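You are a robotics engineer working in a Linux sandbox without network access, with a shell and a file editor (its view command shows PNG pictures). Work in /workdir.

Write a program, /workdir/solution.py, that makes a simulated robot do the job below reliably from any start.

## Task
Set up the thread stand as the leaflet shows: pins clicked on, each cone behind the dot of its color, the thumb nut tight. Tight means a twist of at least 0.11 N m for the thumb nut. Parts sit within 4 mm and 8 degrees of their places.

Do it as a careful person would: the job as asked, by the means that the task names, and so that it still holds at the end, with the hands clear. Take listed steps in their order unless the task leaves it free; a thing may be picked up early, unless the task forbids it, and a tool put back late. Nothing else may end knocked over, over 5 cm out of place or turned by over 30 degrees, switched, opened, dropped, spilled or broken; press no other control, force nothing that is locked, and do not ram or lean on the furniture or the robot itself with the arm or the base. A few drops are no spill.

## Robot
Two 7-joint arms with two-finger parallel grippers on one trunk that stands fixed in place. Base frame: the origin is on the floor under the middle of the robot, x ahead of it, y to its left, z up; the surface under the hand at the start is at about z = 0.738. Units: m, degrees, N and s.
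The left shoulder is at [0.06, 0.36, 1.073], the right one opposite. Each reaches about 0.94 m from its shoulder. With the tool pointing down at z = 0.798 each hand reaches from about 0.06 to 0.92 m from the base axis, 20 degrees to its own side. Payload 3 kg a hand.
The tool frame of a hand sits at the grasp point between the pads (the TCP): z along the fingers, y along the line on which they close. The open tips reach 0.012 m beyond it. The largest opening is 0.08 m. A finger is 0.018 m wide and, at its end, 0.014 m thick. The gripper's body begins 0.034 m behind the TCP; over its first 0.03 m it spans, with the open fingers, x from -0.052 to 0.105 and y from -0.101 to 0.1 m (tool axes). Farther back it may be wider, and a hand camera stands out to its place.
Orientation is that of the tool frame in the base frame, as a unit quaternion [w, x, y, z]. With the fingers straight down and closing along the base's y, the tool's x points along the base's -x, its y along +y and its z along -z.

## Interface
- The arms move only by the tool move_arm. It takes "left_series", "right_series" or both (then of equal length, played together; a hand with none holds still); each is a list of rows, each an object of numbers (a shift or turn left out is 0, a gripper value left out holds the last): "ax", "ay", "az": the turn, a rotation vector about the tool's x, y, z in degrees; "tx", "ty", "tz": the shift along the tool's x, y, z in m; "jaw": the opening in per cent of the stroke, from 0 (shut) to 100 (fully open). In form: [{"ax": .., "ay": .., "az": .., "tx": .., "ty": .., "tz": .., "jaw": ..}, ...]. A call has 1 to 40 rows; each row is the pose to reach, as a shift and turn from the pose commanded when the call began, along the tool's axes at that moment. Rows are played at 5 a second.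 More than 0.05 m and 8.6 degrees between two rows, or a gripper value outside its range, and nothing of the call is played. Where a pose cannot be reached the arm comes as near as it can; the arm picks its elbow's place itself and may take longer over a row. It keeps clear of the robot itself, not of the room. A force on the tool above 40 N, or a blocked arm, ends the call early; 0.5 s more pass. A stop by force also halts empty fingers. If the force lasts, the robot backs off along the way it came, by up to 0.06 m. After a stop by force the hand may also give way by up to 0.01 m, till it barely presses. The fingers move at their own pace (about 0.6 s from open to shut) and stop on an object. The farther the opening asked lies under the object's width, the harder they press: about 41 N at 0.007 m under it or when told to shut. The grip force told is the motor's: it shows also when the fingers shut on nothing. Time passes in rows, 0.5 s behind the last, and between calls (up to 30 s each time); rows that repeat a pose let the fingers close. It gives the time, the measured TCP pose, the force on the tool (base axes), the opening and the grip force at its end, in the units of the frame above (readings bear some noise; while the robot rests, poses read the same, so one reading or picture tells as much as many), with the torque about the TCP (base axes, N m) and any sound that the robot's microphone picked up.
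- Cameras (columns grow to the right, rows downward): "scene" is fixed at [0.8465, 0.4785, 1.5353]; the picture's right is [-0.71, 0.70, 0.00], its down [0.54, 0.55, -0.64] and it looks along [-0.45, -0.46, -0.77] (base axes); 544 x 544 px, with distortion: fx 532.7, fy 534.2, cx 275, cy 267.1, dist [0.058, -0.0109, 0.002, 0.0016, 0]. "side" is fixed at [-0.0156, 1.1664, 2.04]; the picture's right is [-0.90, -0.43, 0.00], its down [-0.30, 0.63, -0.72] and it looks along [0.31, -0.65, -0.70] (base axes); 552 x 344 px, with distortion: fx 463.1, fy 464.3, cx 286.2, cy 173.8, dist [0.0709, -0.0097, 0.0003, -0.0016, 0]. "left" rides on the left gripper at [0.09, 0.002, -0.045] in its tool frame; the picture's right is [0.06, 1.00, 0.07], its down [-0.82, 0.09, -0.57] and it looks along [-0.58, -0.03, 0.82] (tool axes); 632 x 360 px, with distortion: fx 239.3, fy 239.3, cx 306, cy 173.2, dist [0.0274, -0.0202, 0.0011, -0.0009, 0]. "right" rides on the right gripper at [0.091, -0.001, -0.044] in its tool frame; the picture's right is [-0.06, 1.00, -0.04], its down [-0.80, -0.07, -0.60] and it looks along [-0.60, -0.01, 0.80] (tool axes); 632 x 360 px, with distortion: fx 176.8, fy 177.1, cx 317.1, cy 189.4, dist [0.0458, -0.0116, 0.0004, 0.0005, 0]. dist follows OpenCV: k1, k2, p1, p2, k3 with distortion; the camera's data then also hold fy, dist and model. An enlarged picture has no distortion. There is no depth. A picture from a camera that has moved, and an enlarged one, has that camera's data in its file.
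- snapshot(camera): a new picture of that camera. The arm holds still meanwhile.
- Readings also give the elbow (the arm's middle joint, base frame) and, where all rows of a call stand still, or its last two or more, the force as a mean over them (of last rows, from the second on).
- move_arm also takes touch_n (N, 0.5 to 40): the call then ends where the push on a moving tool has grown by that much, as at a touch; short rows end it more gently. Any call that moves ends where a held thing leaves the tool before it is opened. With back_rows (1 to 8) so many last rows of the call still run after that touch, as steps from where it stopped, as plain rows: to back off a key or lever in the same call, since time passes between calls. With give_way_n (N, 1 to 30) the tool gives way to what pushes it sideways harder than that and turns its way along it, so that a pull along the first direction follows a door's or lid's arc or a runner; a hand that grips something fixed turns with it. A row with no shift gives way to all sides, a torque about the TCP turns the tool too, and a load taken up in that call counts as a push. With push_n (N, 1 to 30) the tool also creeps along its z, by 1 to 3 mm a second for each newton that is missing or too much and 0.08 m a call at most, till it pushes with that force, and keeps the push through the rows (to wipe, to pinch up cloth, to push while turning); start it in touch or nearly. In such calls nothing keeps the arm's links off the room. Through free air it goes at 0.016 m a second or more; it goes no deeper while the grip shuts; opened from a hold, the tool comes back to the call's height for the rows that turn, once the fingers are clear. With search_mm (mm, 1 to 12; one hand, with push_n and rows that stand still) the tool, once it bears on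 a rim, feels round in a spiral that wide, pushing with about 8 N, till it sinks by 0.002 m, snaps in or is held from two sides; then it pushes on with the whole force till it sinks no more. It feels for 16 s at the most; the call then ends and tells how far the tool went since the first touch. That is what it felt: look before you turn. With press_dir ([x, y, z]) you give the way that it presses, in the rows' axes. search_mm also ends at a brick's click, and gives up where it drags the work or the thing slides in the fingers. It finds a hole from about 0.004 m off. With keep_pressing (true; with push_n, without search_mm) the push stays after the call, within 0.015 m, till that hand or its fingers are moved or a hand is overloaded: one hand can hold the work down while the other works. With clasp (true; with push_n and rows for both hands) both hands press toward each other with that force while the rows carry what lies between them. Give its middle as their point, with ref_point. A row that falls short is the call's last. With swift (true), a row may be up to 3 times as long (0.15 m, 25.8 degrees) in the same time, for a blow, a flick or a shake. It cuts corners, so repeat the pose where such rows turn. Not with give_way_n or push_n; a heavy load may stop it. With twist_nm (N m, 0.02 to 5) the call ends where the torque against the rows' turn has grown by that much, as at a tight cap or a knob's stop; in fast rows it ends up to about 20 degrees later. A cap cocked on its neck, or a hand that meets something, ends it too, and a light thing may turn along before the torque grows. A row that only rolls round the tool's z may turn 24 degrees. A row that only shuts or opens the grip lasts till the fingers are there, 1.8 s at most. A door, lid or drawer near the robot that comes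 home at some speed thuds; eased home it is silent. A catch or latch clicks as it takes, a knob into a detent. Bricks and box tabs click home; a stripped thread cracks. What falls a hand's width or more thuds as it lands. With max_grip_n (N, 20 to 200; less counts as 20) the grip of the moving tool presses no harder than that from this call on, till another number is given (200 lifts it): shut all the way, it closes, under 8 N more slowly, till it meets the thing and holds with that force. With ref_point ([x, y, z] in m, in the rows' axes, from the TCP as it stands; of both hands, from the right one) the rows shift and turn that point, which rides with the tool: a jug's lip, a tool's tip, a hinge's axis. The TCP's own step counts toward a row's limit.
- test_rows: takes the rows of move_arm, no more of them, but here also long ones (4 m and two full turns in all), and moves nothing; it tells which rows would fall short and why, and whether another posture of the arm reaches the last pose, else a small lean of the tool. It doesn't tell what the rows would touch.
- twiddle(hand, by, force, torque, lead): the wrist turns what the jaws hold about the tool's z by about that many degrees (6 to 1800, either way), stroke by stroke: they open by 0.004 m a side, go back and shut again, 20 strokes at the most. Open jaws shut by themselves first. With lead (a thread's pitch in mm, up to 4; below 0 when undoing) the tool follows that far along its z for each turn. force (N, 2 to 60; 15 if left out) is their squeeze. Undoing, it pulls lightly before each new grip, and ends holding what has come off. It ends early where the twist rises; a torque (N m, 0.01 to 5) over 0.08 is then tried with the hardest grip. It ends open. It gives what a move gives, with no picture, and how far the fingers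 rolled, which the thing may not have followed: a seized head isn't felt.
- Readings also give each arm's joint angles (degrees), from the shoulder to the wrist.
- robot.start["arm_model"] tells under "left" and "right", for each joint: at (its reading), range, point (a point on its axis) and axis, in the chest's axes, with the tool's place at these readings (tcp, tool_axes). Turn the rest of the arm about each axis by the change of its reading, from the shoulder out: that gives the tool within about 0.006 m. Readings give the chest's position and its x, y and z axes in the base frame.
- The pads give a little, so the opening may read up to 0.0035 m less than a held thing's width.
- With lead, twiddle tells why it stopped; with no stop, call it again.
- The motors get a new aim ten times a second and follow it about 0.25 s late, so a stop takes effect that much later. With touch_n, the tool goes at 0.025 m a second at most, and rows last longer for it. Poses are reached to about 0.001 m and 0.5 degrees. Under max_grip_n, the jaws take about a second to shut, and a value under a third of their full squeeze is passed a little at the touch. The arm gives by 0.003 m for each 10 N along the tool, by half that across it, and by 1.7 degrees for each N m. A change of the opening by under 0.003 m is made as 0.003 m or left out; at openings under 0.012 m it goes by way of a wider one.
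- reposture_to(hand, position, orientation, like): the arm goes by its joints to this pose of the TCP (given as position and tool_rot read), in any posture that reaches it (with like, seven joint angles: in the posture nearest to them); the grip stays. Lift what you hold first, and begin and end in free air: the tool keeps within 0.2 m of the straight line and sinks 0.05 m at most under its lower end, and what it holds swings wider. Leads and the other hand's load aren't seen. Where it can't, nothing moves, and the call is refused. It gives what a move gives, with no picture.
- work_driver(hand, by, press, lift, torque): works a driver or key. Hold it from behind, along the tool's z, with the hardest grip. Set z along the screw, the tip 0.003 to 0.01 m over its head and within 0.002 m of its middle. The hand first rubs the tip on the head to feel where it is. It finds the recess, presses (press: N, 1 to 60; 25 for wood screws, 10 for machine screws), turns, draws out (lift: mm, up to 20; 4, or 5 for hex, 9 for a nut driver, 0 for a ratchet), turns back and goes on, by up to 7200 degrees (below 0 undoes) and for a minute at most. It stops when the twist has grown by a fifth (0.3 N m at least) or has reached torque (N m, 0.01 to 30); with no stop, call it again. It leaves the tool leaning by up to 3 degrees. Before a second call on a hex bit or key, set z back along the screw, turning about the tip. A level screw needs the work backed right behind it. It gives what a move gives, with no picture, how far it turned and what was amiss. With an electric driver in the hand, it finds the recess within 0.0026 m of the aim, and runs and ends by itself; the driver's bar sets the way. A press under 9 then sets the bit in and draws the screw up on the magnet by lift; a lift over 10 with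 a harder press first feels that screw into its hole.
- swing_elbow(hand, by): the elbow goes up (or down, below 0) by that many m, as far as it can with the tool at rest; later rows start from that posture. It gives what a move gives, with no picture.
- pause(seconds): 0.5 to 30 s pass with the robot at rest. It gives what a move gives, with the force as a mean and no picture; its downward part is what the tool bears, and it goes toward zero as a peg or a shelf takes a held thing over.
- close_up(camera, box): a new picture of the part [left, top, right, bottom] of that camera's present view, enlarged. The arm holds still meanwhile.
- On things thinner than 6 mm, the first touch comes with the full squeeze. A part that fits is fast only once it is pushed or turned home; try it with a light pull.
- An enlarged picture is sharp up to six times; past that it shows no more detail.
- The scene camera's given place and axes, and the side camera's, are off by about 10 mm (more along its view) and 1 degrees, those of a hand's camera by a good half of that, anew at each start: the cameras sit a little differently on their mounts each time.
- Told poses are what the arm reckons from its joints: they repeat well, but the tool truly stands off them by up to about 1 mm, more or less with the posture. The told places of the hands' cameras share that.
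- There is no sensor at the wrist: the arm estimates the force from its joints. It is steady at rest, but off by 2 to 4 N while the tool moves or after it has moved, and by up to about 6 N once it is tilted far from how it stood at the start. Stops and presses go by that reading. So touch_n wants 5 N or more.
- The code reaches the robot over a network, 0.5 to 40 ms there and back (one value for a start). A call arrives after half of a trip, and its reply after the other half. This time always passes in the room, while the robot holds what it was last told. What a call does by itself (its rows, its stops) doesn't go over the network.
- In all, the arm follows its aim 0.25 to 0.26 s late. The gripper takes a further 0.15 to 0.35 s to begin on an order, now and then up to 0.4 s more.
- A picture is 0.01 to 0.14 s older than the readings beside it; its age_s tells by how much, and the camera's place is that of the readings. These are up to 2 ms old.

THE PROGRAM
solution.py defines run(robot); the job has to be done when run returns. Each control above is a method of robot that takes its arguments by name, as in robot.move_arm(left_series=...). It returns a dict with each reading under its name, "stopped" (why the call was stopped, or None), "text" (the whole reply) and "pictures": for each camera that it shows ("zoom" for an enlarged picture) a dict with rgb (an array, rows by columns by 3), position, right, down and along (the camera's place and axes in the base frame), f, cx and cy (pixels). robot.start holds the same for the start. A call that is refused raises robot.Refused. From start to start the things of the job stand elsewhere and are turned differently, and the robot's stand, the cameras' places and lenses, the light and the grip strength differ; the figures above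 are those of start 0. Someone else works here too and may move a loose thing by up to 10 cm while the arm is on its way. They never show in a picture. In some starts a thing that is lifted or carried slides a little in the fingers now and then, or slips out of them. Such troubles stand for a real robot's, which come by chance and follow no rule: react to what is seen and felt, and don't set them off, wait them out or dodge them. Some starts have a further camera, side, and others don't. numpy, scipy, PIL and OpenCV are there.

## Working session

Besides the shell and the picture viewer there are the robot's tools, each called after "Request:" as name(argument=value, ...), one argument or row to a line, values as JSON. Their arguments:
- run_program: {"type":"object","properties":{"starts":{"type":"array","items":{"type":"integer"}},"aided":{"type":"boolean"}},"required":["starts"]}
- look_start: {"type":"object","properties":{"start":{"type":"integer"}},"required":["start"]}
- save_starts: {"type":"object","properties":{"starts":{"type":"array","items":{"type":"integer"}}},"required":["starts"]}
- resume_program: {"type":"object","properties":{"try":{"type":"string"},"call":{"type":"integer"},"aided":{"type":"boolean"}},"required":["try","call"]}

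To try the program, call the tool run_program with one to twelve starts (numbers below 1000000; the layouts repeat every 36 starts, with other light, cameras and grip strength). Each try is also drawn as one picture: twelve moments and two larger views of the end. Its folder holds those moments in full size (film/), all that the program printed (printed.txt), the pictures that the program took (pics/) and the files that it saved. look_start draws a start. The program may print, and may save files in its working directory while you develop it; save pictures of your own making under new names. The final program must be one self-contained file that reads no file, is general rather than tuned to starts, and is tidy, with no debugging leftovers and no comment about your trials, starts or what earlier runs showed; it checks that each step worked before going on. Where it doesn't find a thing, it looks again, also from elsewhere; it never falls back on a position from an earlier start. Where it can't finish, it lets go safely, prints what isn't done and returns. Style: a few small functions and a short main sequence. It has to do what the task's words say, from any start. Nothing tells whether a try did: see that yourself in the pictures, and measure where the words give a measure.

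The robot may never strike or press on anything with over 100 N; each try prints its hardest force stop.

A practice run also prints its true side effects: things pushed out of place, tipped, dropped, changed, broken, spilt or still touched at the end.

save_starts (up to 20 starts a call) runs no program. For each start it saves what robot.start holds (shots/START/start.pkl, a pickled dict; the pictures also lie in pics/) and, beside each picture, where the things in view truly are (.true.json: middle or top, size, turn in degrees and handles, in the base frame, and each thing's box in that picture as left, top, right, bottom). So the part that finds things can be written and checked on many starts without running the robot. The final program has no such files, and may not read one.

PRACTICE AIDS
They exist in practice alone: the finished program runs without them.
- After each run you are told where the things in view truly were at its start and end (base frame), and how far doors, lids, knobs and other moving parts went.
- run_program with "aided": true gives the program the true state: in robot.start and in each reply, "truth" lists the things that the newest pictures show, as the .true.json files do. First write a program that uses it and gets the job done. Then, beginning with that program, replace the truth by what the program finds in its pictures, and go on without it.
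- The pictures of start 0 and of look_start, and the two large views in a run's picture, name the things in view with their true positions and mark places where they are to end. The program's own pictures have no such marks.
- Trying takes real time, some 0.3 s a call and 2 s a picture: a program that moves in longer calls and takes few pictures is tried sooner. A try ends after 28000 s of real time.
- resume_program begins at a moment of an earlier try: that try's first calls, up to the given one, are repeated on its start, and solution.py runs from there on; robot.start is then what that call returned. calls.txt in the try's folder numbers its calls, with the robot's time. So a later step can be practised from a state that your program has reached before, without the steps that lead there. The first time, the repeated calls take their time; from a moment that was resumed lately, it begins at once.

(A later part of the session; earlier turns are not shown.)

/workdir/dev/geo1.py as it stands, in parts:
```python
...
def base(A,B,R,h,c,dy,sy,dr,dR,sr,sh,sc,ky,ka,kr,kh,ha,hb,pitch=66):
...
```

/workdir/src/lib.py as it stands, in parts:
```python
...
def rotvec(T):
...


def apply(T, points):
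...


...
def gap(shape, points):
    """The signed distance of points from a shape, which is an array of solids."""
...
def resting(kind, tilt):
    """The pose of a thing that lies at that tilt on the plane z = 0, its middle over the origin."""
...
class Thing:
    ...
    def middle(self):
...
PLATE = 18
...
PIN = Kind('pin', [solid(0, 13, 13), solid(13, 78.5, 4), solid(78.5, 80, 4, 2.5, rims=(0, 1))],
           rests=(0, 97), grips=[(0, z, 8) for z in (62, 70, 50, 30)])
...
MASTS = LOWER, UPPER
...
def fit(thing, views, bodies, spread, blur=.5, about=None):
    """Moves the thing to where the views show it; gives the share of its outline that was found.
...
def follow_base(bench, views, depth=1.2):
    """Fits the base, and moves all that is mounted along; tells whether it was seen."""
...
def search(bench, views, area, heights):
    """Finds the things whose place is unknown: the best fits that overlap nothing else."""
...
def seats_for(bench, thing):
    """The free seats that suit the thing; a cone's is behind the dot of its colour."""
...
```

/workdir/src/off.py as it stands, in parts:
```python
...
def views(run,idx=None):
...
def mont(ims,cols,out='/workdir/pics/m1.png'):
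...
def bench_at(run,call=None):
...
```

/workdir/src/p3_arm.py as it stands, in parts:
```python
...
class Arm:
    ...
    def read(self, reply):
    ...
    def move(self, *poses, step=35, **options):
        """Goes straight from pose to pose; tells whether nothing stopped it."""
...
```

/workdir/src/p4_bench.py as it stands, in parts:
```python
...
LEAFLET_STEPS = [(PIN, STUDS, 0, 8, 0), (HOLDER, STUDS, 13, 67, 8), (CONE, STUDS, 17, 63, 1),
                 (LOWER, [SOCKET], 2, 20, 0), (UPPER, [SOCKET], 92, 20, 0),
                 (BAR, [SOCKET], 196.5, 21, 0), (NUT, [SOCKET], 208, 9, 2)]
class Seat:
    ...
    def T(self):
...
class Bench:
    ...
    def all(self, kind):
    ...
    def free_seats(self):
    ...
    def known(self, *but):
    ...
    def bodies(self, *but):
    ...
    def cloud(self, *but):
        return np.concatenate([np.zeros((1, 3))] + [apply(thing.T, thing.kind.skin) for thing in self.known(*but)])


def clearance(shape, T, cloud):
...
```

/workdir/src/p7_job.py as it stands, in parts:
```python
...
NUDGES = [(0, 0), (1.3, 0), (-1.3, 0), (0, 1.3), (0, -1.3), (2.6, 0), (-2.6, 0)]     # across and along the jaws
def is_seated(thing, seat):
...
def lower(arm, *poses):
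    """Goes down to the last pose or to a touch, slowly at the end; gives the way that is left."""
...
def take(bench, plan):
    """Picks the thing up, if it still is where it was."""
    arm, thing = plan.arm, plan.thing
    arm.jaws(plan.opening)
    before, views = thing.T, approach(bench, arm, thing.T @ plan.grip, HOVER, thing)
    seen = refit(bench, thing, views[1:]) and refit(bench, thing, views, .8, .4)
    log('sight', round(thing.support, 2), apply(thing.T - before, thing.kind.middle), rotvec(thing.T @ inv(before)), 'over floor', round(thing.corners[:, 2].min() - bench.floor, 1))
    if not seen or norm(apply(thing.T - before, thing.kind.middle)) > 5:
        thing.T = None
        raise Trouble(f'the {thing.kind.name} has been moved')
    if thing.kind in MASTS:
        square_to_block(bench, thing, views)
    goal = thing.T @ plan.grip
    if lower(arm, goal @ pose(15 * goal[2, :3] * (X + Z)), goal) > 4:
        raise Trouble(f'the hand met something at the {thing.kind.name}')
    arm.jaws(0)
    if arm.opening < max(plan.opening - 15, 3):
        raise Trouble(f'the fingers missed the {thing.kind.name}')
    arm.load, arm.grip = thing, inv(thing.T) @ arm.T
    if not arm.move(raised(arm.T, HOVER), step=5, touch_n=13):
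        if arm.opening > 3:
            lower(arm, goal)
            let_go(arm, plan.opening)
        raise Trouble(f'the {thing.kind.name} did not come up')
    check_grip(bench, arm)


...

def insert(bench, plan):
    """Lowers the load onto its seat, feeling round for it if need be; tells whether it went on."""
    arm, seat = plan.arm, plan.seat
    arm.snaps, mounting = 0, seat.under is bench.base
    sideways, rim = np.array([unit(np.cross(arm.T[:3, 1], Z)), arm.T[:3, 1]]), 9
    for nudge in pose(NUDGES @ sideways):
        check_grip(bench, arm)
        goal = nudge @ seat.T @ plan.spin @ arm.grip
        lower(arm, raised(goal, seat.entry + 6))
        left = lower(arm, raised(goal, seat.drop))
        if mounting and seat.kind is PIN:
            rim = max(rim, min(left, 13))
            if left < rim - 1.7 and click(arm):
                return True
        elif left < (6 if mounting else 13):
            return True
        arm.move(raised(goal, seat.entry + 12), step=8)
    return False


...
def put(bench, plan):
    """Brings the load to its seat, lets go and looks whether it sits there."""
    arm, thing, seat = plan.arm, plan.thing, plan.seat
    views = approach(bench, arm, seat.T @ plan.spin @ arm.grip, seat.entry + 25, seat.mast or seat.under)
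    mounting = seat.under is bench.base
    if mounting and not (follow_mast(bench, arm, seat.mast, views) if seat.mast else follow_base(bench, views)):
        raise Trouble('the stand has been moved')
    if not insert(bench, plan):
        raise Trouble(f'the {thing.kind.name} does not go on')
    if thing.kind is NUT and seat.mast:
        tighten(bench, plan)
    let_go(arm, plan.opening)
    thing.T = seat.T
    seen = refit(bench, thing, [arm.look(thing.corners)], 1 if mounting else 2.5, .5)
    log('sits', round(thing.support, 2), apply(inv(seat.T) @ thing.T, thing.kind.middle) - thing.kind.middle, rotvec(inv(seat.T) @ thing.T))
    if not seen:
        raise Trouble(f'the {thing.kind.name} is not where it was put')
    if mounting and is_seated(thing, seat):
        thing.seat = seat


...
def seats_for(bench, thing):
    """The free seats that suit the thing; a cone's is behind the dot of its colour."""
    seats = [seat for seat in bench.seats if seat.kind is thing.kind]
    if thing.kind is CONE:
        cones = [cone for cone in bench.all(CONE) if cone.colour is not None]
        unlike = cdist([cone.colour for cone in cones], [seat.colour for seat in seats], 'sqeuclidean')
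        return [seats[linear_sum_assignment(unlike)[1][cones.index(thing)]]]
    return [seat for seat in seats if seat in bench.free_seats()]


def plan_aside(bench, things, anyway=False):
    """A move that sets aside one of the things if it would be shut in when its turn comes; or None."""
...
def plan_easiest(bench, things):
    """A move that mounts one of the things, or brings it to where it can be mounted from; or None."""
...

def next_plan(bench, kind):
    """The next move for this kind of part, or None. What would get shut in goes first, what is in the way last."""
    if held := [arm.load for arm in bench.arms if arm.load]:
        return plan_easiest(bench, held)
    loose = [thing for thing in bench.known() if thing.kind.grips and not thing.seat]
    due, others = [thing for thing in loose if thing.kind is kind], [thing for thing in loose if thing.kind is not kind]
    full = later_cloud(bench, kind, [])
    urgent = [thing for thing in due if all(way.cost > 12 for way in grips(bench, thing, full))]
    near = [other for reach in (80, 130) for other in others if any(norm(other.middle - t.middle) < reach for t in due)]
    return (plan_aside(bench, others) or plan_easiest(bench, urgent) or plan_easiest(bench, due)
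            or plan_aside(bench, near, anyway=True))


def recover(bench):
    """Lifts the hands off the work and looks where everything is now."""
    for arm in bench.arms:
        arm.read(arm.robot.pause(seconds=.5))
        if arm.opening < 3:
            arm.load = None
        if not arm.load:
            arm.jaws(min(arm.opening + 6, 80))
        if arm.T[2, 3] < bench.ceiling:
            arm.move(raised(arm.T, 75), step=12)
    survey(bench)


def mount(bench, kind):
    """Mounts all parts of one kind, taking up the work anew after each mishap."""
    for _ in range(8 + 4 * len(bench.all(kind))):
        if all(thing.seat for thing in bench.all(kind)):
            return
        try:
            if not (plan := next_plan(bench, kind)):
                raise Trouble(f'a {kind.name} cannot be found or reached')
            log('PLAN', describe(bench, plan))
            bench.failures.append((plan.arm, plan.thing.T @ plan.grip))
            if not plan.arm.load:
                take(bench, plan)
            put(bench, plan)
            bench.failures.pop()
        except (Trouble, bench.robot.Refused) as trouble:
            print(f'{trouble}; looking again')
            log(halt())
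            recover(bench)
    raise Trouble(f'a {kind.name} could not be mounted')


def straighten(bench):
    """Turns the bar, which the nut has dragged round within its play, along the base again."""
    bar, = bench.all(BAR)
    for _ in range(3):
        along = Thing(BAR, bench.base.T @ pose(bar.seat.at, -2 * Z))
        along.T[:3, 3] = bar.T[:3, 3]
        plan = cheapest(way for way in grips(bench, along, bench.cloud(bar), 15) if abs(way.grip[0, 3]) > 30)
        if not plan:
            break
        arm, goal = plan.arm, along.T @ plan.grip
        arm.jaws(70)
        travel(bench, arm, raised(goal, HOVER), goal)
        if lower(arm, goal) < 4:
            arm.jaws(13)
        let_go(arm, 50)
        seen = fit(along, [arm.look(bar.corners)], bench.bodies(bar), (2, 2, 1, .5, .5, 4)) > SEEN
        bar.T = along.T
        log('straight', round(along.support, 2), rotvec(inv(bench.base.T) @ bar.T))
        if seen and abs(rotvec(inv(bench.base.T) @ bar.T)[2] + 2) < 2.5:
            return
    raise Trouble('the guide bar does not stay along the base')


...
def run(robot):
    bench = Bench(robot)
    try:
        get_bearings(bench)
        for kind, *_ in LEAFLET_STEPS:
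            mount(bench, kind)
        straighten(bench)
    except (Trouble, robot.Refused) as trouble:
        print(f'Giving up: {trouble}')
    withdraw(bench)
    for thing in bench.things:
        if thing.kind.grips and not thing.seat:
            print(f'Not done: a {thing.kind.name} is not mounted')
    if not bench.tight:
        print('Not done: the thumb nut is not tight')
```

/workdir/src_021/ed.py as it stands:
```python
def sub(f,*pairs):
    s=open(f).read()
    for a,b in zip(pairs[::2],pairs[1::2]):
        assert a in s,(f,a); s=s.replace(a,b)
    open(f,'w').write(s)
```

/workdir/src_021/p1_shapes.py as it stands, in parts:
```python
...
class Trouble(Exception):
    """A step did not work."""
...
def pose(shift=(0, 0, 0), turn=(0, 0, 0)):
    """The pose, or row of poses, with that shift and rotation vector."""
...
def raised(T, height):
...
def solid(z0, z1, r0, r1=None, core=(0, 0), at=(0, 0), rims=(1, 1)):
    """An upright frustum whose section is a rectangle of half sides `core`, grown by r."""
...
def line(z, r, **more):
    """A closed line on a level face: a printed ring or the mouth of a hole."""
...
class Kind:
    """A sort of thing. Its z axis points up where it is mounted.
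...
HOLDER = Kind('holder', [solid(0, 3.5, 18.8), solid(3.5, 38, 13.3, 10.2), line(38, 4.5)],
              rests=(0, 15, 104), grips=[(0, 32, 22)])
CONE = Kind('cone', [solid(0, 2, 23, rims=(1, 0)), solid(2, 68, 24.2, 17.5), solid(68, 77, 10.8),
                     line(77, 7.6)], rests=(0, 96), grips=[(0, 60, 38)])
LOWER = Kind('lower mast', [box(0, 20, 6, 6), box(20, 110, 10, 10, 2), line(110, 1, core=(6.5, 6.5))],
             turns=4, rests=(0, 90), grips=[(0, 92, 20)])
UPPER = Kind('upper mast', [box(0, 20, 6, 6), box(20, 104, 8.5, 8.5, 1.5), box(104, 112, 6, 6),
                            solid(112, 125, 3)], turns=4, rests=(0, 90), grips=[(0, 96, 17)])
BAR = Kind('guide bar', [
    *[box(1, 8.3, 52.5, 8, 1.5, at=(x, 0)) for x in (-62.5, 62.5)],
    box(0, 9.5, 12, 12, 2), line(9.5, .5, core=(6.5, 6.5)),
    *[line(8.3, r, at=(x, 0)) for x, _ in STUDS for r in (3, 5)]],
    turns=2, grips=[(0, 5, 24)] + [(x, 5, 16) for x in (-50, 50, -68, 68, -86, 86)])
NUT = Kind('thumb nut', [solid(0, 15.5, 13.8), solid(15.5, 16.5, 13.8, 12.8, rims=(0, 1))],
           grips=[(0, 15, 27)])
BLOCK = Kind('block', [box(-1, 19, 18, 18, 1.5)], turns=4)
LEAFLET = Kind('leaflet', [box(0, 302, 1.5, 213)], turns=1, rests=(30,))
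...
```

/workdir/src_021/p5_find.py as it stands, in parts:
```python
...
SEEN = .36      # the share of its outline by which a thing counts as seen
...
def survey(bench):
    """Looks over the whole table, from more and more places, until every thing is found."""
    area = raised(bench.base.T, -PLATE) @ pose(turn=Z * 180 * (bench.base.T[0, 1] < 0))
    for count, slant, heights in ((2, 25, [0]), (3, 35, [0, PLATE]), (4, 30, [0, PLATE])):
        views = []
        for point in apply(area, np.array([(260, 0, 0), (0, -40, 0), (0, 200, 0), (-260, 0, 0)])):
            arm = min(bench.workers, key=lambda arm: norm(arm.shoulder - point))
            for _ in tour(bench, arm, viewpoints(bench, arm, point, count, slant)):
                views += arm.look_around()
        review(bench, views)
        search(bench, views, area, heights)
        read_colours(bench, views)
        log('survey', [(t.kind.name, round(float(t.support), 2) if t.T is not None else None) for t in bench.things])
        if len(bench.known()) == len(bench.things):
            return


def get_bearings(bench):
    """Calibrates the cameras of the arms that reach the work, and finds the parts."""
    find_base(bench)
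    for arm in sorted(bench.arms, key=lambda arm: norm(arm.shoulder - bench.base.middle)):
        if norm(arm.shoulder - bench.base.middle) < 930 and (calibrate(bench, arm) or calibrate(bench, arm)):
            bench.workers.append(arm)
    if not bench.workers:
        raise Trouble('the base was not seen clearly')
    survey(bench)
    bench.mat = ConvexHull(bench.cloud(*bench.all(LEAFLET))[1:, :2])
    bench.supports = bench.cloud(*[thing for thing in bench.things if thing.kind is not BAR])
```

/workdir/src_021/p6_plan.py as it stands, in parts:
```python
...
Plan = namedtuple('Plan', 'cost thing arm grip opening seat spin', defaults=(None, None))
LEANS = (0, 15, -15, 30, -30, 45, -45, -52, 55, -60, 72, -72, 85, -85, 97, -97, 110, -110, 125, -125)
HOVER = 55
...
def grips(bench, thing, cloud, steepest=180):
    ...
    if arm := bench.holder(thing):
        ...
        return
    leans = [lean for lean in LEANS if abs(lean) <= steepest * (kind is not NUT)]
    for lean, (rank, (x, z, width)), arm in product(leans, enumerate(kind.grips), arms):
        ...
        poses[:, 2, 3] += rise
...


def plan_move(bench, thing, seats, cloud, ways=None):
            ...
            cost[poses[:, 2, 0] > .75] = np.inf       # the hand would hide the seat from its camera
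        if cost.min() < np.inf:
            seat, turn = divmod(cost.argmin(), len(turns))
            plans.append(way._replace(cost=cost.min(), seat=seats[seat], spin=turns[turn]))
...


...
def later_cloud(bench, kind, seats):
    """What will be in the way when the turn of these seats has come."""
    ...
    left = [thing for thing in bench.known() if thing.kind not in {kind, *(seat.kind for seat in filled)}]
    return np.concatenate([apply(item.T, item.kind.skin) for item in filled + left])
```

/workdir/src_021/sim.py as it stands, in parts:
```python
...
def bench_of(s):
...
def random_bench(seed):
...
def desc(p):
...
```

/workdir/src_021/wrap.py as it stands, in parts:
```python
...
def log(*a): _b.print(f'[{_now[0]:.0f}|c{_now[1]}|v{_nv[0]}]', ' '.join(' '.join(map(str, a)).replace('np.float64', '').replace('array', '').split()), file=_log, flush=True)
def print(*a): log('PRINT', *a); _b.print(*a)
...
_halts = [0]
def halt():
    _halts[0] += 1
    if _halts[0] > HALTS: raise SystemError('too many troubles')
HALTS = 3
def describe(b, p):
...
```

View /workdir/pics/m1.png

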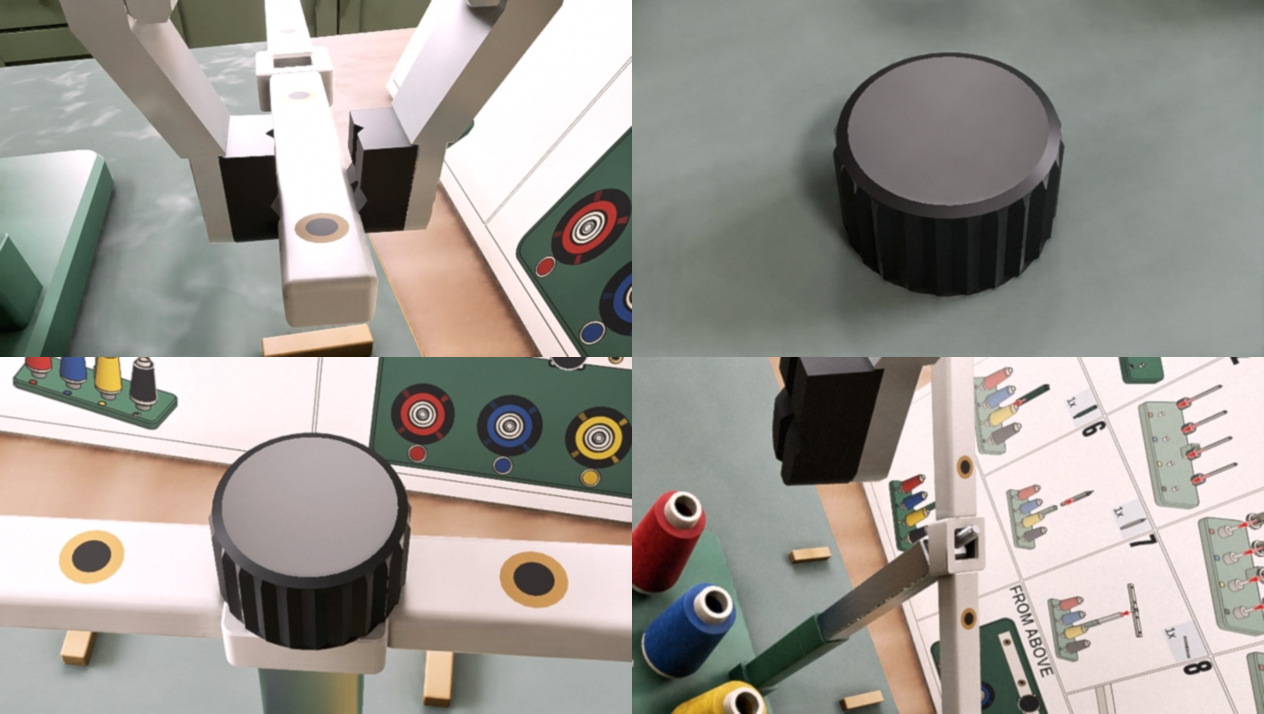

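```bash
cd /workdir/src && cat > t9.py <<'E'
from off import *
for run in ['023_start28','023_start30','022_start18','022_start9','023_start25']:
    L=open(f'/workdir/runs/{run}/log.txt').read().split('PLAN ')
    jobs=[]
    for pre,blk in zip(L,L[1:]):
        if blk.startswith('holder') and 'spot' not in blk.split('\n')[0] and (m:=re.search(r'v(\d+)\] base',blk.split('PRINT')[0])):
            jobs.append((int(re.findall(r'\|c(\d+)\|',pre)[-1]),int(m[1]),int(re.search(r'-> \[ *(-?\d+)',blk)[1]),blk.count('] grip [')-1))
    V=views(run,[v-k for _,v,_,_ in jobs for k in(1,2)])
    for call,v,x,tries in jobs:
        b=bench_at(run,call);W=V[v-2:v];follow_base(b,W)
        pin=next(p for p in b.all(PIN) if p.seat.at[0]==x);out=[]
        for sp,U in(((1.5,1.5,.3,2,2,1),W),((1.5,1.5,.3,2,2,1),W[:1])):
            pin.T=pin.seat.T;s=fit(pin,U,b.bodies(pin),sp,.4,pin.T);out+=[round(float(s),2),apply(pin.T-pin.seat.T,80*Z)[:2].round(1)]
        t=min((t for t in W[0].truth if 'pin' in t['name']),key=lambda t:norm(np.array(t['centre'])*1000-pin.middle))
        print(run[-2:],call,'tries',tries,*out,'tilt',round(norm(rotvec(inv(pin.seat.T)@pin.T)[:2]),1),'true',t['tilt'])
E
python t9.py
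```

```text
28 306 tries 3 0.65 [ 2.9 -1.2] 0.64 [ 3.  -1.2] tilt 2.6 true 3
28 340 tries 7 0.57 [ 3.3 -0.1] 0.63 [ 3.3 -0.1] tilt 2.5 true 3
28 445 tries 6 0.56 [ 3.5 -4.2] 0.57 [ 3.6 -4.3] tilt 4.3 true 4
28 539 tries 6 0.52 [ 3.8 -5.1] 0.52 [ 3.7 -5.1] tilt 4.8 true 5
30 445 tries 1 0.68 [ 0.4 -0.4] 0.73 [ 0.2 -0.2] tilt 0.3 true 0
30 472 tries 2 0.52 [-0.   0.5] 0.47 [-0.2  0.8] tilt 0.5 true 0
30 502 tries 1 0.69 [ 1.2 -0.5] 0.68 [ 1.2 -0.5] tilt 0.9 true 1
30 527 tries 1 0.52 [0.8 0.4] 0.53 [0.5 0.4] tilt 0.4 true 1
18 311 tries 1 0.74 [-0.2 -0.1] 0.78 [-0.3 -0. ] tilt 0.2 true 0
18 407 tries 3 0.73 [0.1 0.2] 0.77 [-0.1  0.1] tilt 0.1 true 0
18 440 tries 1 0.69 [ 0.7 -0.5] 0.73 [ 0.6 -0.3] tilt 0.7 true 1
18 463 tries 1 0.58 [-0.6 -1.4] 0.64 [-0.6 -1.5] tilt 1.2 true 1
t9 329 tries 1 0.58 [-0.1 -0.6] 0.55 [-0.1 -0.7] tilt 0.4 true 0
t9 351 tries 1 0.59 [0.8 0.4] 0.59 [1.  0.4] tilt 0.7 true 1
t9 372 tries 1 0.65 [ 1.  -0.1] 0.64 [ 1.1 -0.2] tilt 1.0 true 1
t9 394 tries 1 0.64 [-0.2  0.1] 0.69 [-0.2 -0.1] tilt 0.2 true 0
25 506 tries 1 0.61 [ 0.3 -0.8] 0.63 [ 0.3 -0.7] tilt 0.6 true 0
25 529 tries 1 0.66 [-2.3  2.5] 0.68 [-2.3  2.5] tilt 2.4 true 2
25 556 tries 1 0.58 [ 0.6 -0.3] 0.61 [ 0.3 -0.1] tilt 0.5 true 0
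25 583 tries 1 0.7 [0.2 0. ] 0.73 [0.2 0.1] tilt 0.0 true 0
```

```bash
cd /workdir && cp -r src src_023 && cd src && cat sim.py && python - <<'E'
from ed import sub
sub('p1_shapes.py',"""NUT = Kind('thumb nut', [solid(0, 15.5, 13.8), solid(15.5, 16.5, 13.8, 12.8, rims=(0, 1))],
           grips=[(0, 15, 27)])""","""NUT = Kind('thumb nut', [solid(0, 15.5, 13.8), solid(15.5, 16.5, 13.8, 12.8, rims=(0, 1)), line(0, 3.5)],
           rests=(0, 180, 90), grips=[(0, 15, 27), (0, 8, 27)])""",
"rests=(0, 15, 104), grips=[(0, 32, 22)])","rests=(0, 15, 104), grips=[(0, 32, 22)])")
sub('p4_bench.py',"""        return np.concatenate([np.zeros((1, 3))] + [apply(thing.T, thing.kind.skin) for thing in self.known(*but)])

""","""        return obstacles(self.known(*but))


def obstacles(items):
    \"\"\"Points on these things or filled seats, and under the bar, where no hand gets from above.\"\"\"
    return np.concatenate([np.zeros((0, 3))] + [apply(item.T, item.kind.skin) - depth * Z for item in items
                                                for depth in range(0, 170 if item.kind is BAR else 1, 20)])

""")
sub('p5_find.py',"bench.cloud(*bench.all(LEAFLET))[1:, :2]","bench.cloud(*bench.all(LEAFLET))[:, :2]",
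"bench.supports = bench.cloud(*[thing for thing in bench.things if thing.kind is not BAR])","bench.supports = obstacles(thing for thing in bench.known() if thing.kind is BAR)",
"""            thing.T = None
        if thing.seat and not is_seated(thing, thing.seat):
            thing.seat = None
""","""            thing.T = None
""","""        if len(bench.known()) == len(bench.things):
            return
""","""        if len(bench.known()) == len(bench.things):
            break
    for thing in bench.things:
        if thing.seat and not is_seated(thing, thing.seat):
            thing.seat = None
""")
sub('p6_plan.py',"abs(lean) <= steepest * (kind is not NUT)]","abs(lean) <= steepest]",
"""        if cost.min() < np.inf:
            seat, turn""","""        if thing.kind is NUT and seats[0].mast:
            cost[poses[:, 2, 2] > -.995] = np.inf     # the wrist turns it about the tool's own axis
        if cost.min() < np.inf:
            seat, turn""",
"return np.concatenate([apply(item.T, item.kind.skin) for item in filled + left])","return obstacles(filled + left)")
s=open('p7_job.py').read()
a=s[s.index('def next_plan'):s.index('def recover')]
b=s[s.index('def mount'):s.index('def straighten')]
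sub('p7_job.py',a,'''def plan_undo(bench, things):
    """A move that takes a mounted part off again, if one of the things is shut in by it; or None."""
    for thing, kinds in product(things, ([BAR, UPPER, LOWER], [BAR, UPPER, LOWER, CONE])):
        mounted = [part for kind in kinds for part in bench.all(kind) if part.seat]
        now, after = (any(grips(bench, thing, bench.cloud(thing, *gone))) for gone in ([], mounted))
        if after and not now:
            first = min(mounted, key=lambda part: (kinds.index(part.kind), norm(part.middle - thing.middle)))
            return plan_aside(bench, [first], anyway=True)
    return None


def next_plan(bench, kind):
    """The next move for this kind of part, or None. What would get shut in goes first, what is in the way last."""
    held = [arm.load for arm in bench.arms if arm.load]
    loose = held or [thing for thing in bench.known() if thing.kind.grips and not thing.seat]
    due, others = [thing for thing in loose if thing.kind is kind], [thing for thing in loose if thing.kind is not kind]
    full = later_cloud(bench, kind, [])
    urgent = [thing for thing in due if all(way.cost > 12 for way in grips(bench, thing, full))]
    near = [other for reach in (80, 130) for other in others if any(norm(other.middle - t.middle) < reach for t in due)]
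    return (plan_aside(bench, others, anyway=held) or plan_undo(bench, loose) or plan_easiest(bench, urgent)
            or plan_easiest(bench, due) or plan_aside(bench, near, anyway=True))


''',b,'''def advance(bench):
    """Makes the next move, if any is left."""
    for seat in bench.free_seats()[:1]:
        if not (plan := next_plan(bench, seat.kind)):
            raise Trouble(f'the next {seat.kind.name} cannot be found or reached')
        log('PLAN', describe(bench, plan))
        bench.failures.append((plan.arm, plan.thing.T @ plan.grip))
        if not plan.arm.load:
            take(bench, plan)
        put(bench, plan)
        bench.failures.pop()


def assemble(bench):
    """Mounts all parts in the leaflet's order, taking up the work anew after each mishap."""
    mishaps = 0
    for _ in range(70):
        try:
            if mishaps:
                recover(bench)
            advance(bench)
            if not bench.free_seats():
                return
            mishaps = 0
        except (Trouble, bench.robot.Refused) as trouble:
            mishaps += 1
            if mishaps > 6:
                raise
            print(f'{trouble}; looking again')
            log(halt(mishaps))
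    raise Trouble('the parts do not stay in their places')


''',"""        for kind, *_ in LEAFLET_STEPS:
            mount(bench, kind)
""","""        assemble(bench)
""","if seat in bench.free_seats()]","if seat in (thing.seat, *bench.free_seats())]",
"    arm.load, arm.grip = thing, inv(thing.T) @ arm.T\n","    arm.load, arm.grip, thing.seat = thing, inv(thing.T) @ arm.T, None\n",
'''def insert(bench, plan):
''','''def pin_lean(bench, seat, views):
    """How far aside the tip of this seat's pin stands; a pin has some play on its stud."""
    pin = min(bench.all(PIN), key=lambda pin: norm(pin.seat.at - seat.at))
    pin.T = pin.seat.T
    seen = fit(pin, views, bench.bodies(pin), (1.5, 1.5, .3, 2, 2, 1), .4) > SEEN
    log('lean', round(pin.support, 2), apply(pin.T - pin.seat.T, 80 * Z))
    return apply(pin.T - pin.seat.T, 80 * Z) * (X + Y) * seen


def insert(bench, plan, views):
''',"""    for nudge in pose(NUDGES @ sideways):
""","""    aside = pose(pin_lean(bench, seat, views)) if mounting and seat.kind is HOLDER else pose()
    for nudge in pose(NUDGES @ sideways):
""","""        lower(arm, raised(goal, seat.entry + 6))
        left = lower(arm, raised(goal, seat.drop))
""","""        lower(arm, aside @ raised(goal, seat.entry + 6))
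        left = lower(arm, aside @ raised(goal, .7 * seat.entry + 4), raised(goal, seat.drop))
""","arm.move(raised(goal, seat.entry + 12), step=8)","arm.move(aside @ raised(goal, seat.entry + 12), step=8)",
"print(f'Not done: a {thing.kind.name} is not mounted')","print(f'Not done: {thing.kind.name} not mounted')")
sub('wrap.py',"""def halt():
    _halts[0] += 1
    if _halts[0] > HALTS:""","""def halt(n):
    if n > HALTS:""","HALTS = 3","HALTS = 2")
E
../build.sh wrap.py
```

```text
from off import *
def bench_of(s):
    rs=[os.path.dirname(f) for f in sorted(glob.glob('../runs/*/scene_*.pkl')) if int(re.search(r'start(\d+)',f)[1])==s and len(glob.glob(os.path.dirname(f)+'/scene_*'))>5]
    if rs: return bench_at(os.path.basename(rs[0]))
    class R: start=pickle.load(open(f'../shots/{s}/start.pkl','rb'))
    b=Bench(R);TR=truth(s);B=[t for t in TR if t.kind is BASE][0];b.floor=B.T[2,3]-PLATE
    for t in TR:
        if t.kind is PIN and t.tilt>50:
            t.T=t.T@pose([0,0,40],(96.7-t.tilt)*Y)@pose([0,0,-40]);t.T=raised(t.T,b.floor-t.corners[:,2].min())
        if t.kind is BAR:t.T=upright(t.T)
        for k in [t.kind]+[BLOCK]*(t.kind in MASTS): m=next(x for x in b.all(k) if x.T is None);m.T=t.T
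        if t.kind is CONE: m.colour=[['red','blue','yellow','black'].index(t.name.split()[0])]
    for i in range(4): b.seats[8+i].colour=[i]
    b.workers=[a for a in b.arms if norm(a.shoulder-B.middle)<930]
    b.mat=ConvexHull(b.cloud()[1:,:2]);b.supports=apply(b.all(BAR)[0].T,BAR.skin)
    return b
def area(b): return b.base.T@pose(turn=Z*180*(b.base.T[0,1]<0))
def random_bench(seed):
    r=np.random.default_rng(seed)
    while True:
        a,b=(bench_of(int(k)) for k in r.integers(36,size=2)); L,=b.all(LEAFLET)
        if L.T is None: c=bench_of(int(r.choice([0,1,2,3,4,5,6,7,9,11,12,23]))); L.T=area(b)@inv(area(c))@c.all(LEAFLET)[0].T
        if cdist(apply(L.T,LEAFLET.skin)[:,:2],b.cloud(L)[:,:2]).min()<10: continue
        M=area(a)@pose([*r.normal(size=2)*12,0],r.normal()*4*Z)@inv(area(b)); M[2,3]=0
        for t in b.known(): t.T=M@t.T
        for t in b.all(PIN):
            old=t.T
            for _ in range(30):
                t.T=pose([*apply(old,PIN.middle)[:2],b.floor],r.uniform(0,360)*Z)@resting(PIN,97*(r.random()<.65))
                if cdist(apply(t.T,PIN.skin)[:,:2],b.cloud(t)[:,:2]).min()>12: break
            else: t.T=old
        b.mat=ConvexHull(b.cloud(L)[1:,:2]);b.supports=apply(b.all(BAR)[0].T,BAR.skin)
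        b.workers=[x for x in b.arms if norm(x.shoulder-b.base.middle)<930]
        if max(min(norm(x.shoulder-t.middle) for x in b.arms) for t in b.known(L))<950: return b
def desc(p):
    a=np.degrees(np.arccos(np.clip(-p.grip[2,2],-1,1)))*np.sign(p.grip[2,0])
    return f"{p.arm.side[0]}{round(a) or ''}"+(f"x{p.grip[0,3]:.0f}" if p.thing.kind is BAR else '')+f":{p.cost:.0f}"
if __name__=='__main__':
  for s in map(int,sys.argv[1:]):
    t0=time.time();b=bench_of(s) if s<1000 else random_bench(s);o=[]
    for kind in(PIN,HOLDER,CONE,LOWER,UPPER,BAR,NUT):
        o.append('|')
        while (loose:=[t for t in b.all(kind) if not t.seat and t.T is not None]) and len(o)<50:
            p=next_plan(b,kind)
            if not p: o.append('FAIL-'+kind.name);t=loose[0];t.seat=seats_for(b,t)[0];t.T=t.seat.T;continue
            relay=p.seat.under is not b.base
            if relay or p.cost>6: o.append(p.thing.kind.name[:3]*(p.thing.kind is not kind)+('>' if p.seat.T[2,2]>.5 else '_')*relay+desc(p))
            p.thing.T=p.seat.T;p.thing.seat=None if relay else p.seat
    print(s,*o,f'{time.time()-t0:.0f}s',flush=True)
```

```bash
cd /workdir/src && python - <<'E'
from ed import sub
sub('p7_job.py',"if not insert(bench, plan):","if not insert(bench, plan, views):",
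"""        now, after = (any(grips(bench, thing, bench.cloud(thing, *gone))) for gone in ([], mounted))
        if after and not now:
""","""        now, after = (grips(bench, thing, bench.cloud(thing, *gone)) for gone in ([], mounted))
        if mounted and not any(now) and any(after):
""")
s=open('sim.py').read().replace('[1:,:2]','[:,:2]')
s=s[:s.index("if __name__")]+'''def play(b,until=None,limit=45):
    o=[];last=None
    for _ in range(limit):
        F=[s for s in b.free_seats() if any(t.T is not None and not t.seat for t in b.all(s.kind))]
        if not F or F[0].kind is until: return o
        kind=F[0].kind
        if kind is not last:o.append('|');last=kind
        p=next_plan(b,kind)
        if not p: return o+['FAIL-'+kind.name]
        relay=p.seat.under is not b.base
        if relay or p.cost>6: o.append(p.thing.kind.name[:3]*(p.thing.kind is not kind)+('>' if p.seat.T[2,2]>.5 else '_')*relay+desc(p))
        p.thing.T=p.seat.T;p.thing.seat=None if relay else p.seat
    return o+['FAIL-loop']
if __name__=='__main__':
  for s in map(int,sys.argv[1:]):
    t0=time.time();b=bench_of(s) if s<1000 else random_bench(s)
    print(s,*play(b),f'{time.time()-t0:.0f}s',flush=True)
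'''
open('sim.py','w').write(s)
E
../build.sh wrap.py; cat > t9.py <<'E'
from sim import *
for run,call,kind in (('023_start26',686,BAR),('023_start27',623,NUT),('023_start32',519,None)):
    b=bench_at(run,call);t0=time.time()
    if kind: b.all(kind)[0].T=pickle.load(open(f'/tmp/{run}.pkl','rb'))
    print(run,*play(b,limit=14),round(time.time()-t0))
E
python t9.py
```

```text
023_start26 | upp>l:5 | gui>l15x50:15 | | 5
023_start27 | >r45:14 8
023_start32 | 0
```

```bash
cd /workdir/src && cat > drop.py <<'E'
from sim import *
RUNS=[os.path.basename(d) for d in sorted(glob.glob('../runs/02[123]_start*'))]
def scenario(seed):
    r=np.random.default_rng(seed)
    while True:
        run=r.choice(RUNS);kind=[PIN,HOLDER,CONE,LOWER,UPPER,BAR,NUT][seed%7]
        P=re.findall(r'\|c(\d+)\|v\d+\] PLAN '+kind.name+r' \[([-\d. ]+)\]',open(f'../runs/{run}/log.txt').read())
        if not P: continue
        call,at=P[r.integers(len(P))];b=bench_at(run,int(call));at=np.array(at.split(),float)
        if len(b.known())<len(b.things) or at[2]>900: continue
        t=min(b.all(kind),key=lambda t:norm(t.middle-at));goal=seats_for(b,t)[0].T[:3,3];old=t.T
        moved=r.random()<.35 and kind not in MASTS
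        tilt={PIN:[97,97,97,0],HOLDER:[0,0,104,104],CONE:[0,0,96],BAR:[0],NUT:[0,0,90,180]}.get(kind,[90]);tilt=r.choice(tilt)
        for _ in range(30):
            a=r.uniform(0,6.3)
            if moved: T=pose(r.uniform(50,100)*np.r_[np.cos(a),np.sin(a),0])@old;T=raised(T,b.floor-apply(T,kind.corners)[:,2].min())
            else:
                p=at+(goal-at)*max(r.uniform(-.4,1),0)+r.normal(size=3)*(40 if tilt else 20)
                T=pose([*p[:2],b.floor],(rotvec(old)[2]+r.normal()*20 if kind is BAR else r.uniform(0,360))*Z)@resting(kind,tilt)
            for h in (0,PLATE)[:2-moved]:
                t.T=raised(T,h);l=apply(inv(b.base.T),t.middle)
                if h and (abs(l[0])>125 or abs(l[1])>50): continue
                if min(gap(o.kind.shape,apply(inv(o.T)@t.T,kind.skin)).min() for o in b.known(t))>-.5: return b,t,f"{seed} {run} {kind.name} {'moved' if moved else tilt} h{h} {t.middle[:2].round()} {l[:2].round()}"
            t.T=old
if __name__=='__main__':
    for seed in map(int,sys.argv[1:]):
        b,t,name=scenario(seed);t0=time.time();order=[k for k,*_ in LEAFLET_STEPS]+[None]
        print(name,*play(b,order[order.index(t.kind)+1],25),f'{time.time()-t0:.0f}s',flush=True)
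E
export OMP_NUM_THREADS=1 OPENBLAS_NUM_THREADS=1; (timeout 570 python drop.py $(seq 0 139) > /tmp/d1.txt 2>&1 & timeout 570 python drop.py $(seq 140 279) > /tmp/d2.txt 2>&1; wait); cat /tmp/d[12].txt | wc -l; grep -h "FAIL\|Error" /tmp/d[12].txt | cut -c1-200 | sort -k3,4
```

```text
119
145 022_start22 guide bar moved h0 [819. -33.] [  2. 187.] | FAIL-guide bar 3s
152 023_start26 guide bar moved h0 [860.  67.] [-71. 167.] | FAIL-guide bar 3s
159 023_start32 guide bar 0 h0 [808. -66.] [-52. 172.] | FAIL-guide bar 12s
173 023_start30 guide bar 0 h0 [771.  16.] [12. 83.] | FAIL-guide bar 5s
180 021_start8 guide bar 0 h0 [726. -15.] [ -9. 149.] | FAIL-guide bar 3s
64 022_start22 holder 0 h18 [694.  38.] [34. 47.] | gui>lx-0:11 FAIL-holder 12s
8 023_start27 holder 0 h18 [644. -61.] [ -4. -32.] | r-30:7 FAIL-holder 14s
141 022_start15 holder 104 h18 [575.  75.] [-26.  25.] | gui>rx0:10 FAIL-holder 9s
148 021_start16 holder 104 h18 [ 593. -179.] [77. 40.] | r30:7 gui>rx-86:18 FAIL-holder 24s
155 021_start19 holder 104 h0 [397. 193.] [ 208. -163.] | thu>l:7 FAIL-holder 13s
50 023_start29 holder 104 h0 [ 328. -201.] [ 313. -143.] | FAIL-holder 10s
57 021_start13 holder 104 h0 [470. -15.] [245. -93.] | r15:7 FAIL-holder 11s
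171 023_start29 lower mast 90 h0 [ 649. -293.] [175. 160.] | FAIL-lower mast 3s
178 022_start3 lower mast 90 h0 [ 660. -145.] [ 93. 104.] | upp>r:5 FAIL-lower mast 5s
3 023_start30 lower mast 90 h0 [600. -85.] [193.   3.] | con>l:5 | low_r110:19 | con>l:5 | | con>l:5 | | con>l:5 | | con>l:5 | | con>l:5 | | con>l:5 | | con>l:5 | | con>l:5 | | con>l:5 | | con>l:5 | |
38 021_start8 lower mast 90 h0 [ 608. -123.] [152. 129.] | FAIL-lower mast 2s
45 023_start33 lower mast 90 h0 [ 651. -108.] [129.  80.] | thu>r:7 FAIL-lower mast 5s
52 023_start34 lower mast 90 h18 [685. -18.] [ 6. 15.] | gui>rx86:22 FAIL-lower mast 6s
59 023_start29 lower mast 90 h0 [ 571. -340.] [261. 132.] | upp>r:7 thu>r:8 FAIL-lower mast 11s
66 023_start34 lower mast 90 h0 [ 628. -157.] [136.  89.] | thu>r:7 upp>r:6 FAIL-lower mast 10s
14 021_start20 pin 97 h0 [642.  90.] [-58. -80.] | FAIL-pin 5s
13 023_start30 thumb nut 180 h0 [575. -56.] [184. -34.] | FAIL-thumb nut 1s
146 022_start21 thumb nut 0 h18 [631. -80.] [-58.  27.] | gui>rx-50:10 | | gui>rx-50:10 | | gui>rx-50:10 | | gui>rx-50:10 | | gui>rx-50:10 | | gui>rx-50:10 | | gui>rx-50:10 | | gui>rx-50:10 | | gui>rx
153 023_start34 thumb nut 180 h0 [ 538. -163.] [212.  41.] | FAIL-thumb nut 1s
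160 021_start13 thumb nut 90 h0 [ 634. -100.] [203.  87.] | FAIL-thumb nut 63s
174 022_start14 thumb nut 180 h0 [ 549. -135.] [244.  45.] | FAIL-thumb nut 1s
181 023_start29 thumb nut 180 h0 [ 525. -162.] [156. -19.] | FAIL-thumb nut 1s
20 023_start32 thumb nut 180 h0 [ 569. -190.] [202.  84.] | FAIL-thumb nut 1s
41 023_start25 thumb nut 180 h0 [779.  60.] [12. 93.] | FAIL-thumb nut 1s
48 021_start19 thumb nut 90 h18 [572. 292.] [82. -6.] | l-60:15 l-60:17 _l110:18 l-52:10 _l-97:16 l-52:10 | | | | | l-30x-50:10 | FAIL-thumb nut 78s
55 023_start34 thumb nut 180 h0 [ 511. -187.] [247.  43.] | FAIL-thumb nut 1s
62 022_start18 thumb nut 90 h0 [ 611. -196.] [293.   6.] | FAIL-thumb nut 23s
144 022_start11 upper mast 90 h0 [ 663. -130.] [-109.  -82.] | FAIL-upper mast 2s
151 023_start27 upper mast 90 h18 [ 695. -167.] [92. 35.] | FAIL-upper mast 3s
158 022_start17 upper mast 90 h0 [ 712. -205.] [197. 220.] | FAIL-upper mast 4s
172 022_start14 upper mast 90 h0 [ 777. -235.] [291. 290.] | FAIL-upper mast 2s
179 023_start35 upper mast 90 h0 [ 489. -253.] [335.  67.] | thu>r:6 FAIL-upper mast 9s
18 023_start32 upper mast 90 h0 [ 664. -241.] [174. 188.] | thu>r:7 FAIL-upper mast 10s
25 022_start22 upper mast 90 h0 [ 570. -132.] [243.  70.] | thu>r:6 FAIL-upper mast 6s
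46 022_start22 upper mast 90 h0 [ 559. -131.] [250.  62.] | thu>r:7 FAIL-upper mast 6s
60 021_start23 upper mast 90 h0 [ 515. -332.] [301.  75.] | thu>r:8 FAIL-upper mast 10s
```

```bash
cd /workdir/src && python - <<'E'
from ed import sub
sub('p1_shapes.py',"grips=[(0, 92, 20)])","grips=[(0, z, 20) for z in (92, 104, 65, 35)] + [(0, 8, 12)])",
"""solid(112, 125, 3)], turns=4, rests=(0, 90), grips=[(0, 96, 17)])""","""solid(112, 125, 3)],
             turns=4, rests=(0, 90), grips=[(0, z, 17) for z in (96, 65, 35)] + [(0, 8, 12)])""",
"grips=[(0, 32, 22)])","grips=[(0, 32, 22), (0, 20, 24)])","(-50, 50, -68, 68, -86, 86)","(-50, 50, -68, 68, -86, 86, -104, 104)")
sub('p6_plan.py',"125, -125)","125, -125, 135, -135, 150, -150)")
E
../build.sh wrap.py; cat > why.py <<'E'
from drop import *
ims=[]
for seed in map(int,sys.argv[1:]):
    b,t,name=scenario(seed);W=list(grips(b,t,b.cloud(t)))
    free=[o.kind.name for o in b.known(t) if norm(o.middle-t.middle)<170+o.kind.radius and any(grips(b,t,b.cloud(t,o)))] if not W else ''
    print(name,len(W),sorted({desc(w).split(':')[0] for w in W})[:14],free,flush=True)
    im=top(b,[(t.T,t.kind.shape)],420,.5);cv2.putText(im,str(seed),(5,20),0,.6,(0,0,255));ims.append(im)
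mont(ims,4)
E
export OMP_NUM_THREADS=1; timeout 560 python why.py 145 159 173 180 64 8 141 148 155 50 57 14 171 178 38 45 52 59 144 151 158 25 146 160
```

```text
145 022_start22 guide bar moved h0 [819. -33.] [  2. 187.] 3 ['r-15x-104', 'rx-104'] 
159 023_start32 guide bar 0 h0 [808. -66.] [-52. 172.] 0 [] ['leaflet']
173 023_start30 guide bar 0 h0 [771.  16.] [12. 83.] 2 ['r30x104', 'r45x104'] 
180 021_start8 guide bar 0 h0 [726. -15.] [ -9. 149.] 0 [] ['leaflet']
64 022_start22 holder 0 h18 [694.  38.] [34. 47.] 0 [] ['base', 'pin', 'pin', 'pin']
8 023_start27 holder 0 h18 [644. -61.] [ -4. -32.] 0 [] ['pin', 'pin']
141 022_start15 holder 104 h18 [575.  75.] [-26.  25.] 0 [] ['pin']
148 021_start16 holder 104 h18 [ 593. -179.] [77. 40.] 7 ['l-110', 'l110', 'r-110', 'r110'] 
155 021_start19 holder 104 h0 [397. 193.] [ 208. -163.] 19 ['l-110', 'l-125', 'l-135', 'l-60', 'l-72', 'l-85', 'l-97', 'l110', 'l125', 'l135', 'l85', 'l97'] 
50 023_start29 holder 104 h0 [ 328. -201.] [ 313. -143.] 39 ['l-110', 'l-125', 'l-135', 'l-60', 'l-72', 'l-85', 'l-97', 'l110', 'l125', 'l135', 'l150', 'l85', 'l97', 'r-110'] 
57 021_start13 holder 104 h0 [470. -15.] [245. -93.] 40 ['l-110', 'l-125', 'l-135', 'l-60', 'l-72', 'l-85', 'l-97', 'l110', 'l125', 'l135', 'l150', 'l85', 'l97', 'r-110'] 
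14 021_start20 pin 97 h0 [642.  90.] [-58. -80.] 0 [] ['base']
171 023_start29 lower mast 90 h0 [ 649. -293.] [175. 160.] 17 ['r-72', 'r-85', 'r-97', 'r110', 'r72', 'r85', 'r97'] 
178 022_start3 lower mast 90 h0 [ 660. -145.] [ 93. 104.] 6 ['l-85', 'l-97', 'r-85', 'r110', 'r85', 'r97'] 
38 021_start8 lower mast 90 h0 [ 608. -123.] [152. 129.] 20 ['l-72', 'l-85', 'l-97', 'l72', 'l85', 'l97', 'r-60', 'r-72', 'r-85', 'r-97', 'r110', 'r72', 'r85', 'r97'] 
45 023_start33 lower mast 90 h0 [ 651. -108.] [129.  80.] 4 ['l-85', 'l85', 'r-85', 'r85'] 
52 023_start34 lower mast 90 h18 [685. -18.] [ 6. 15.] 0 [] []
59 023_start29 lower mast 90 h0 [ 571. -340.] [261. 132.] 12 ['l-52', 'l-72', 'l72', 'r-110', 'r-52', 'r-60', 'r-72', 'r-85', 'r-97', 'r110', 'r85', 'r97'] 
144 022_start11 upper mast 90 h0 [ 663. -130.] [-109.  -82.] 0 [] ['block']
151 023_start27 upper mast 90 h18 [ 695. -167.] [92. 35.] 6 ['r-110', 'r-125', 'r110', 'r125', 'r135', 'r150'] 
158 022_start17 upper mast 90 h0 [ 712. -205.] [197. 220.] 17 ['r-110', 'r-72', 'r-85', 'r-97', 'r110', 'r125', 'r135', 'r97'] 
25 022_start22 upper mast 90 h0 [ 570. -132.] [243.  70.] 30 ['l-110', 'l-72', 'l-85', 'l-97', 'l125', 'l135', 'l72', 'l85', 'r-72', 'r-85', 'r110', 'r125', 'r135', 'r72'] 
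146 022_start21 thumb nut 0 h18 [631. -80.] [-58.  27.] 0 [] ['guide bar']
160 021_start13 thumb nut 90 h0 [ 634. -100.] [203.  87.] 14 ['l-45', 'l-52', 'l-60', 'l-72', 'l-85', 'l72', 'l85', 'r-45', 'r-52', 'r-60', 'r-72', 'r-85', 'r72', 'r85'] 
```

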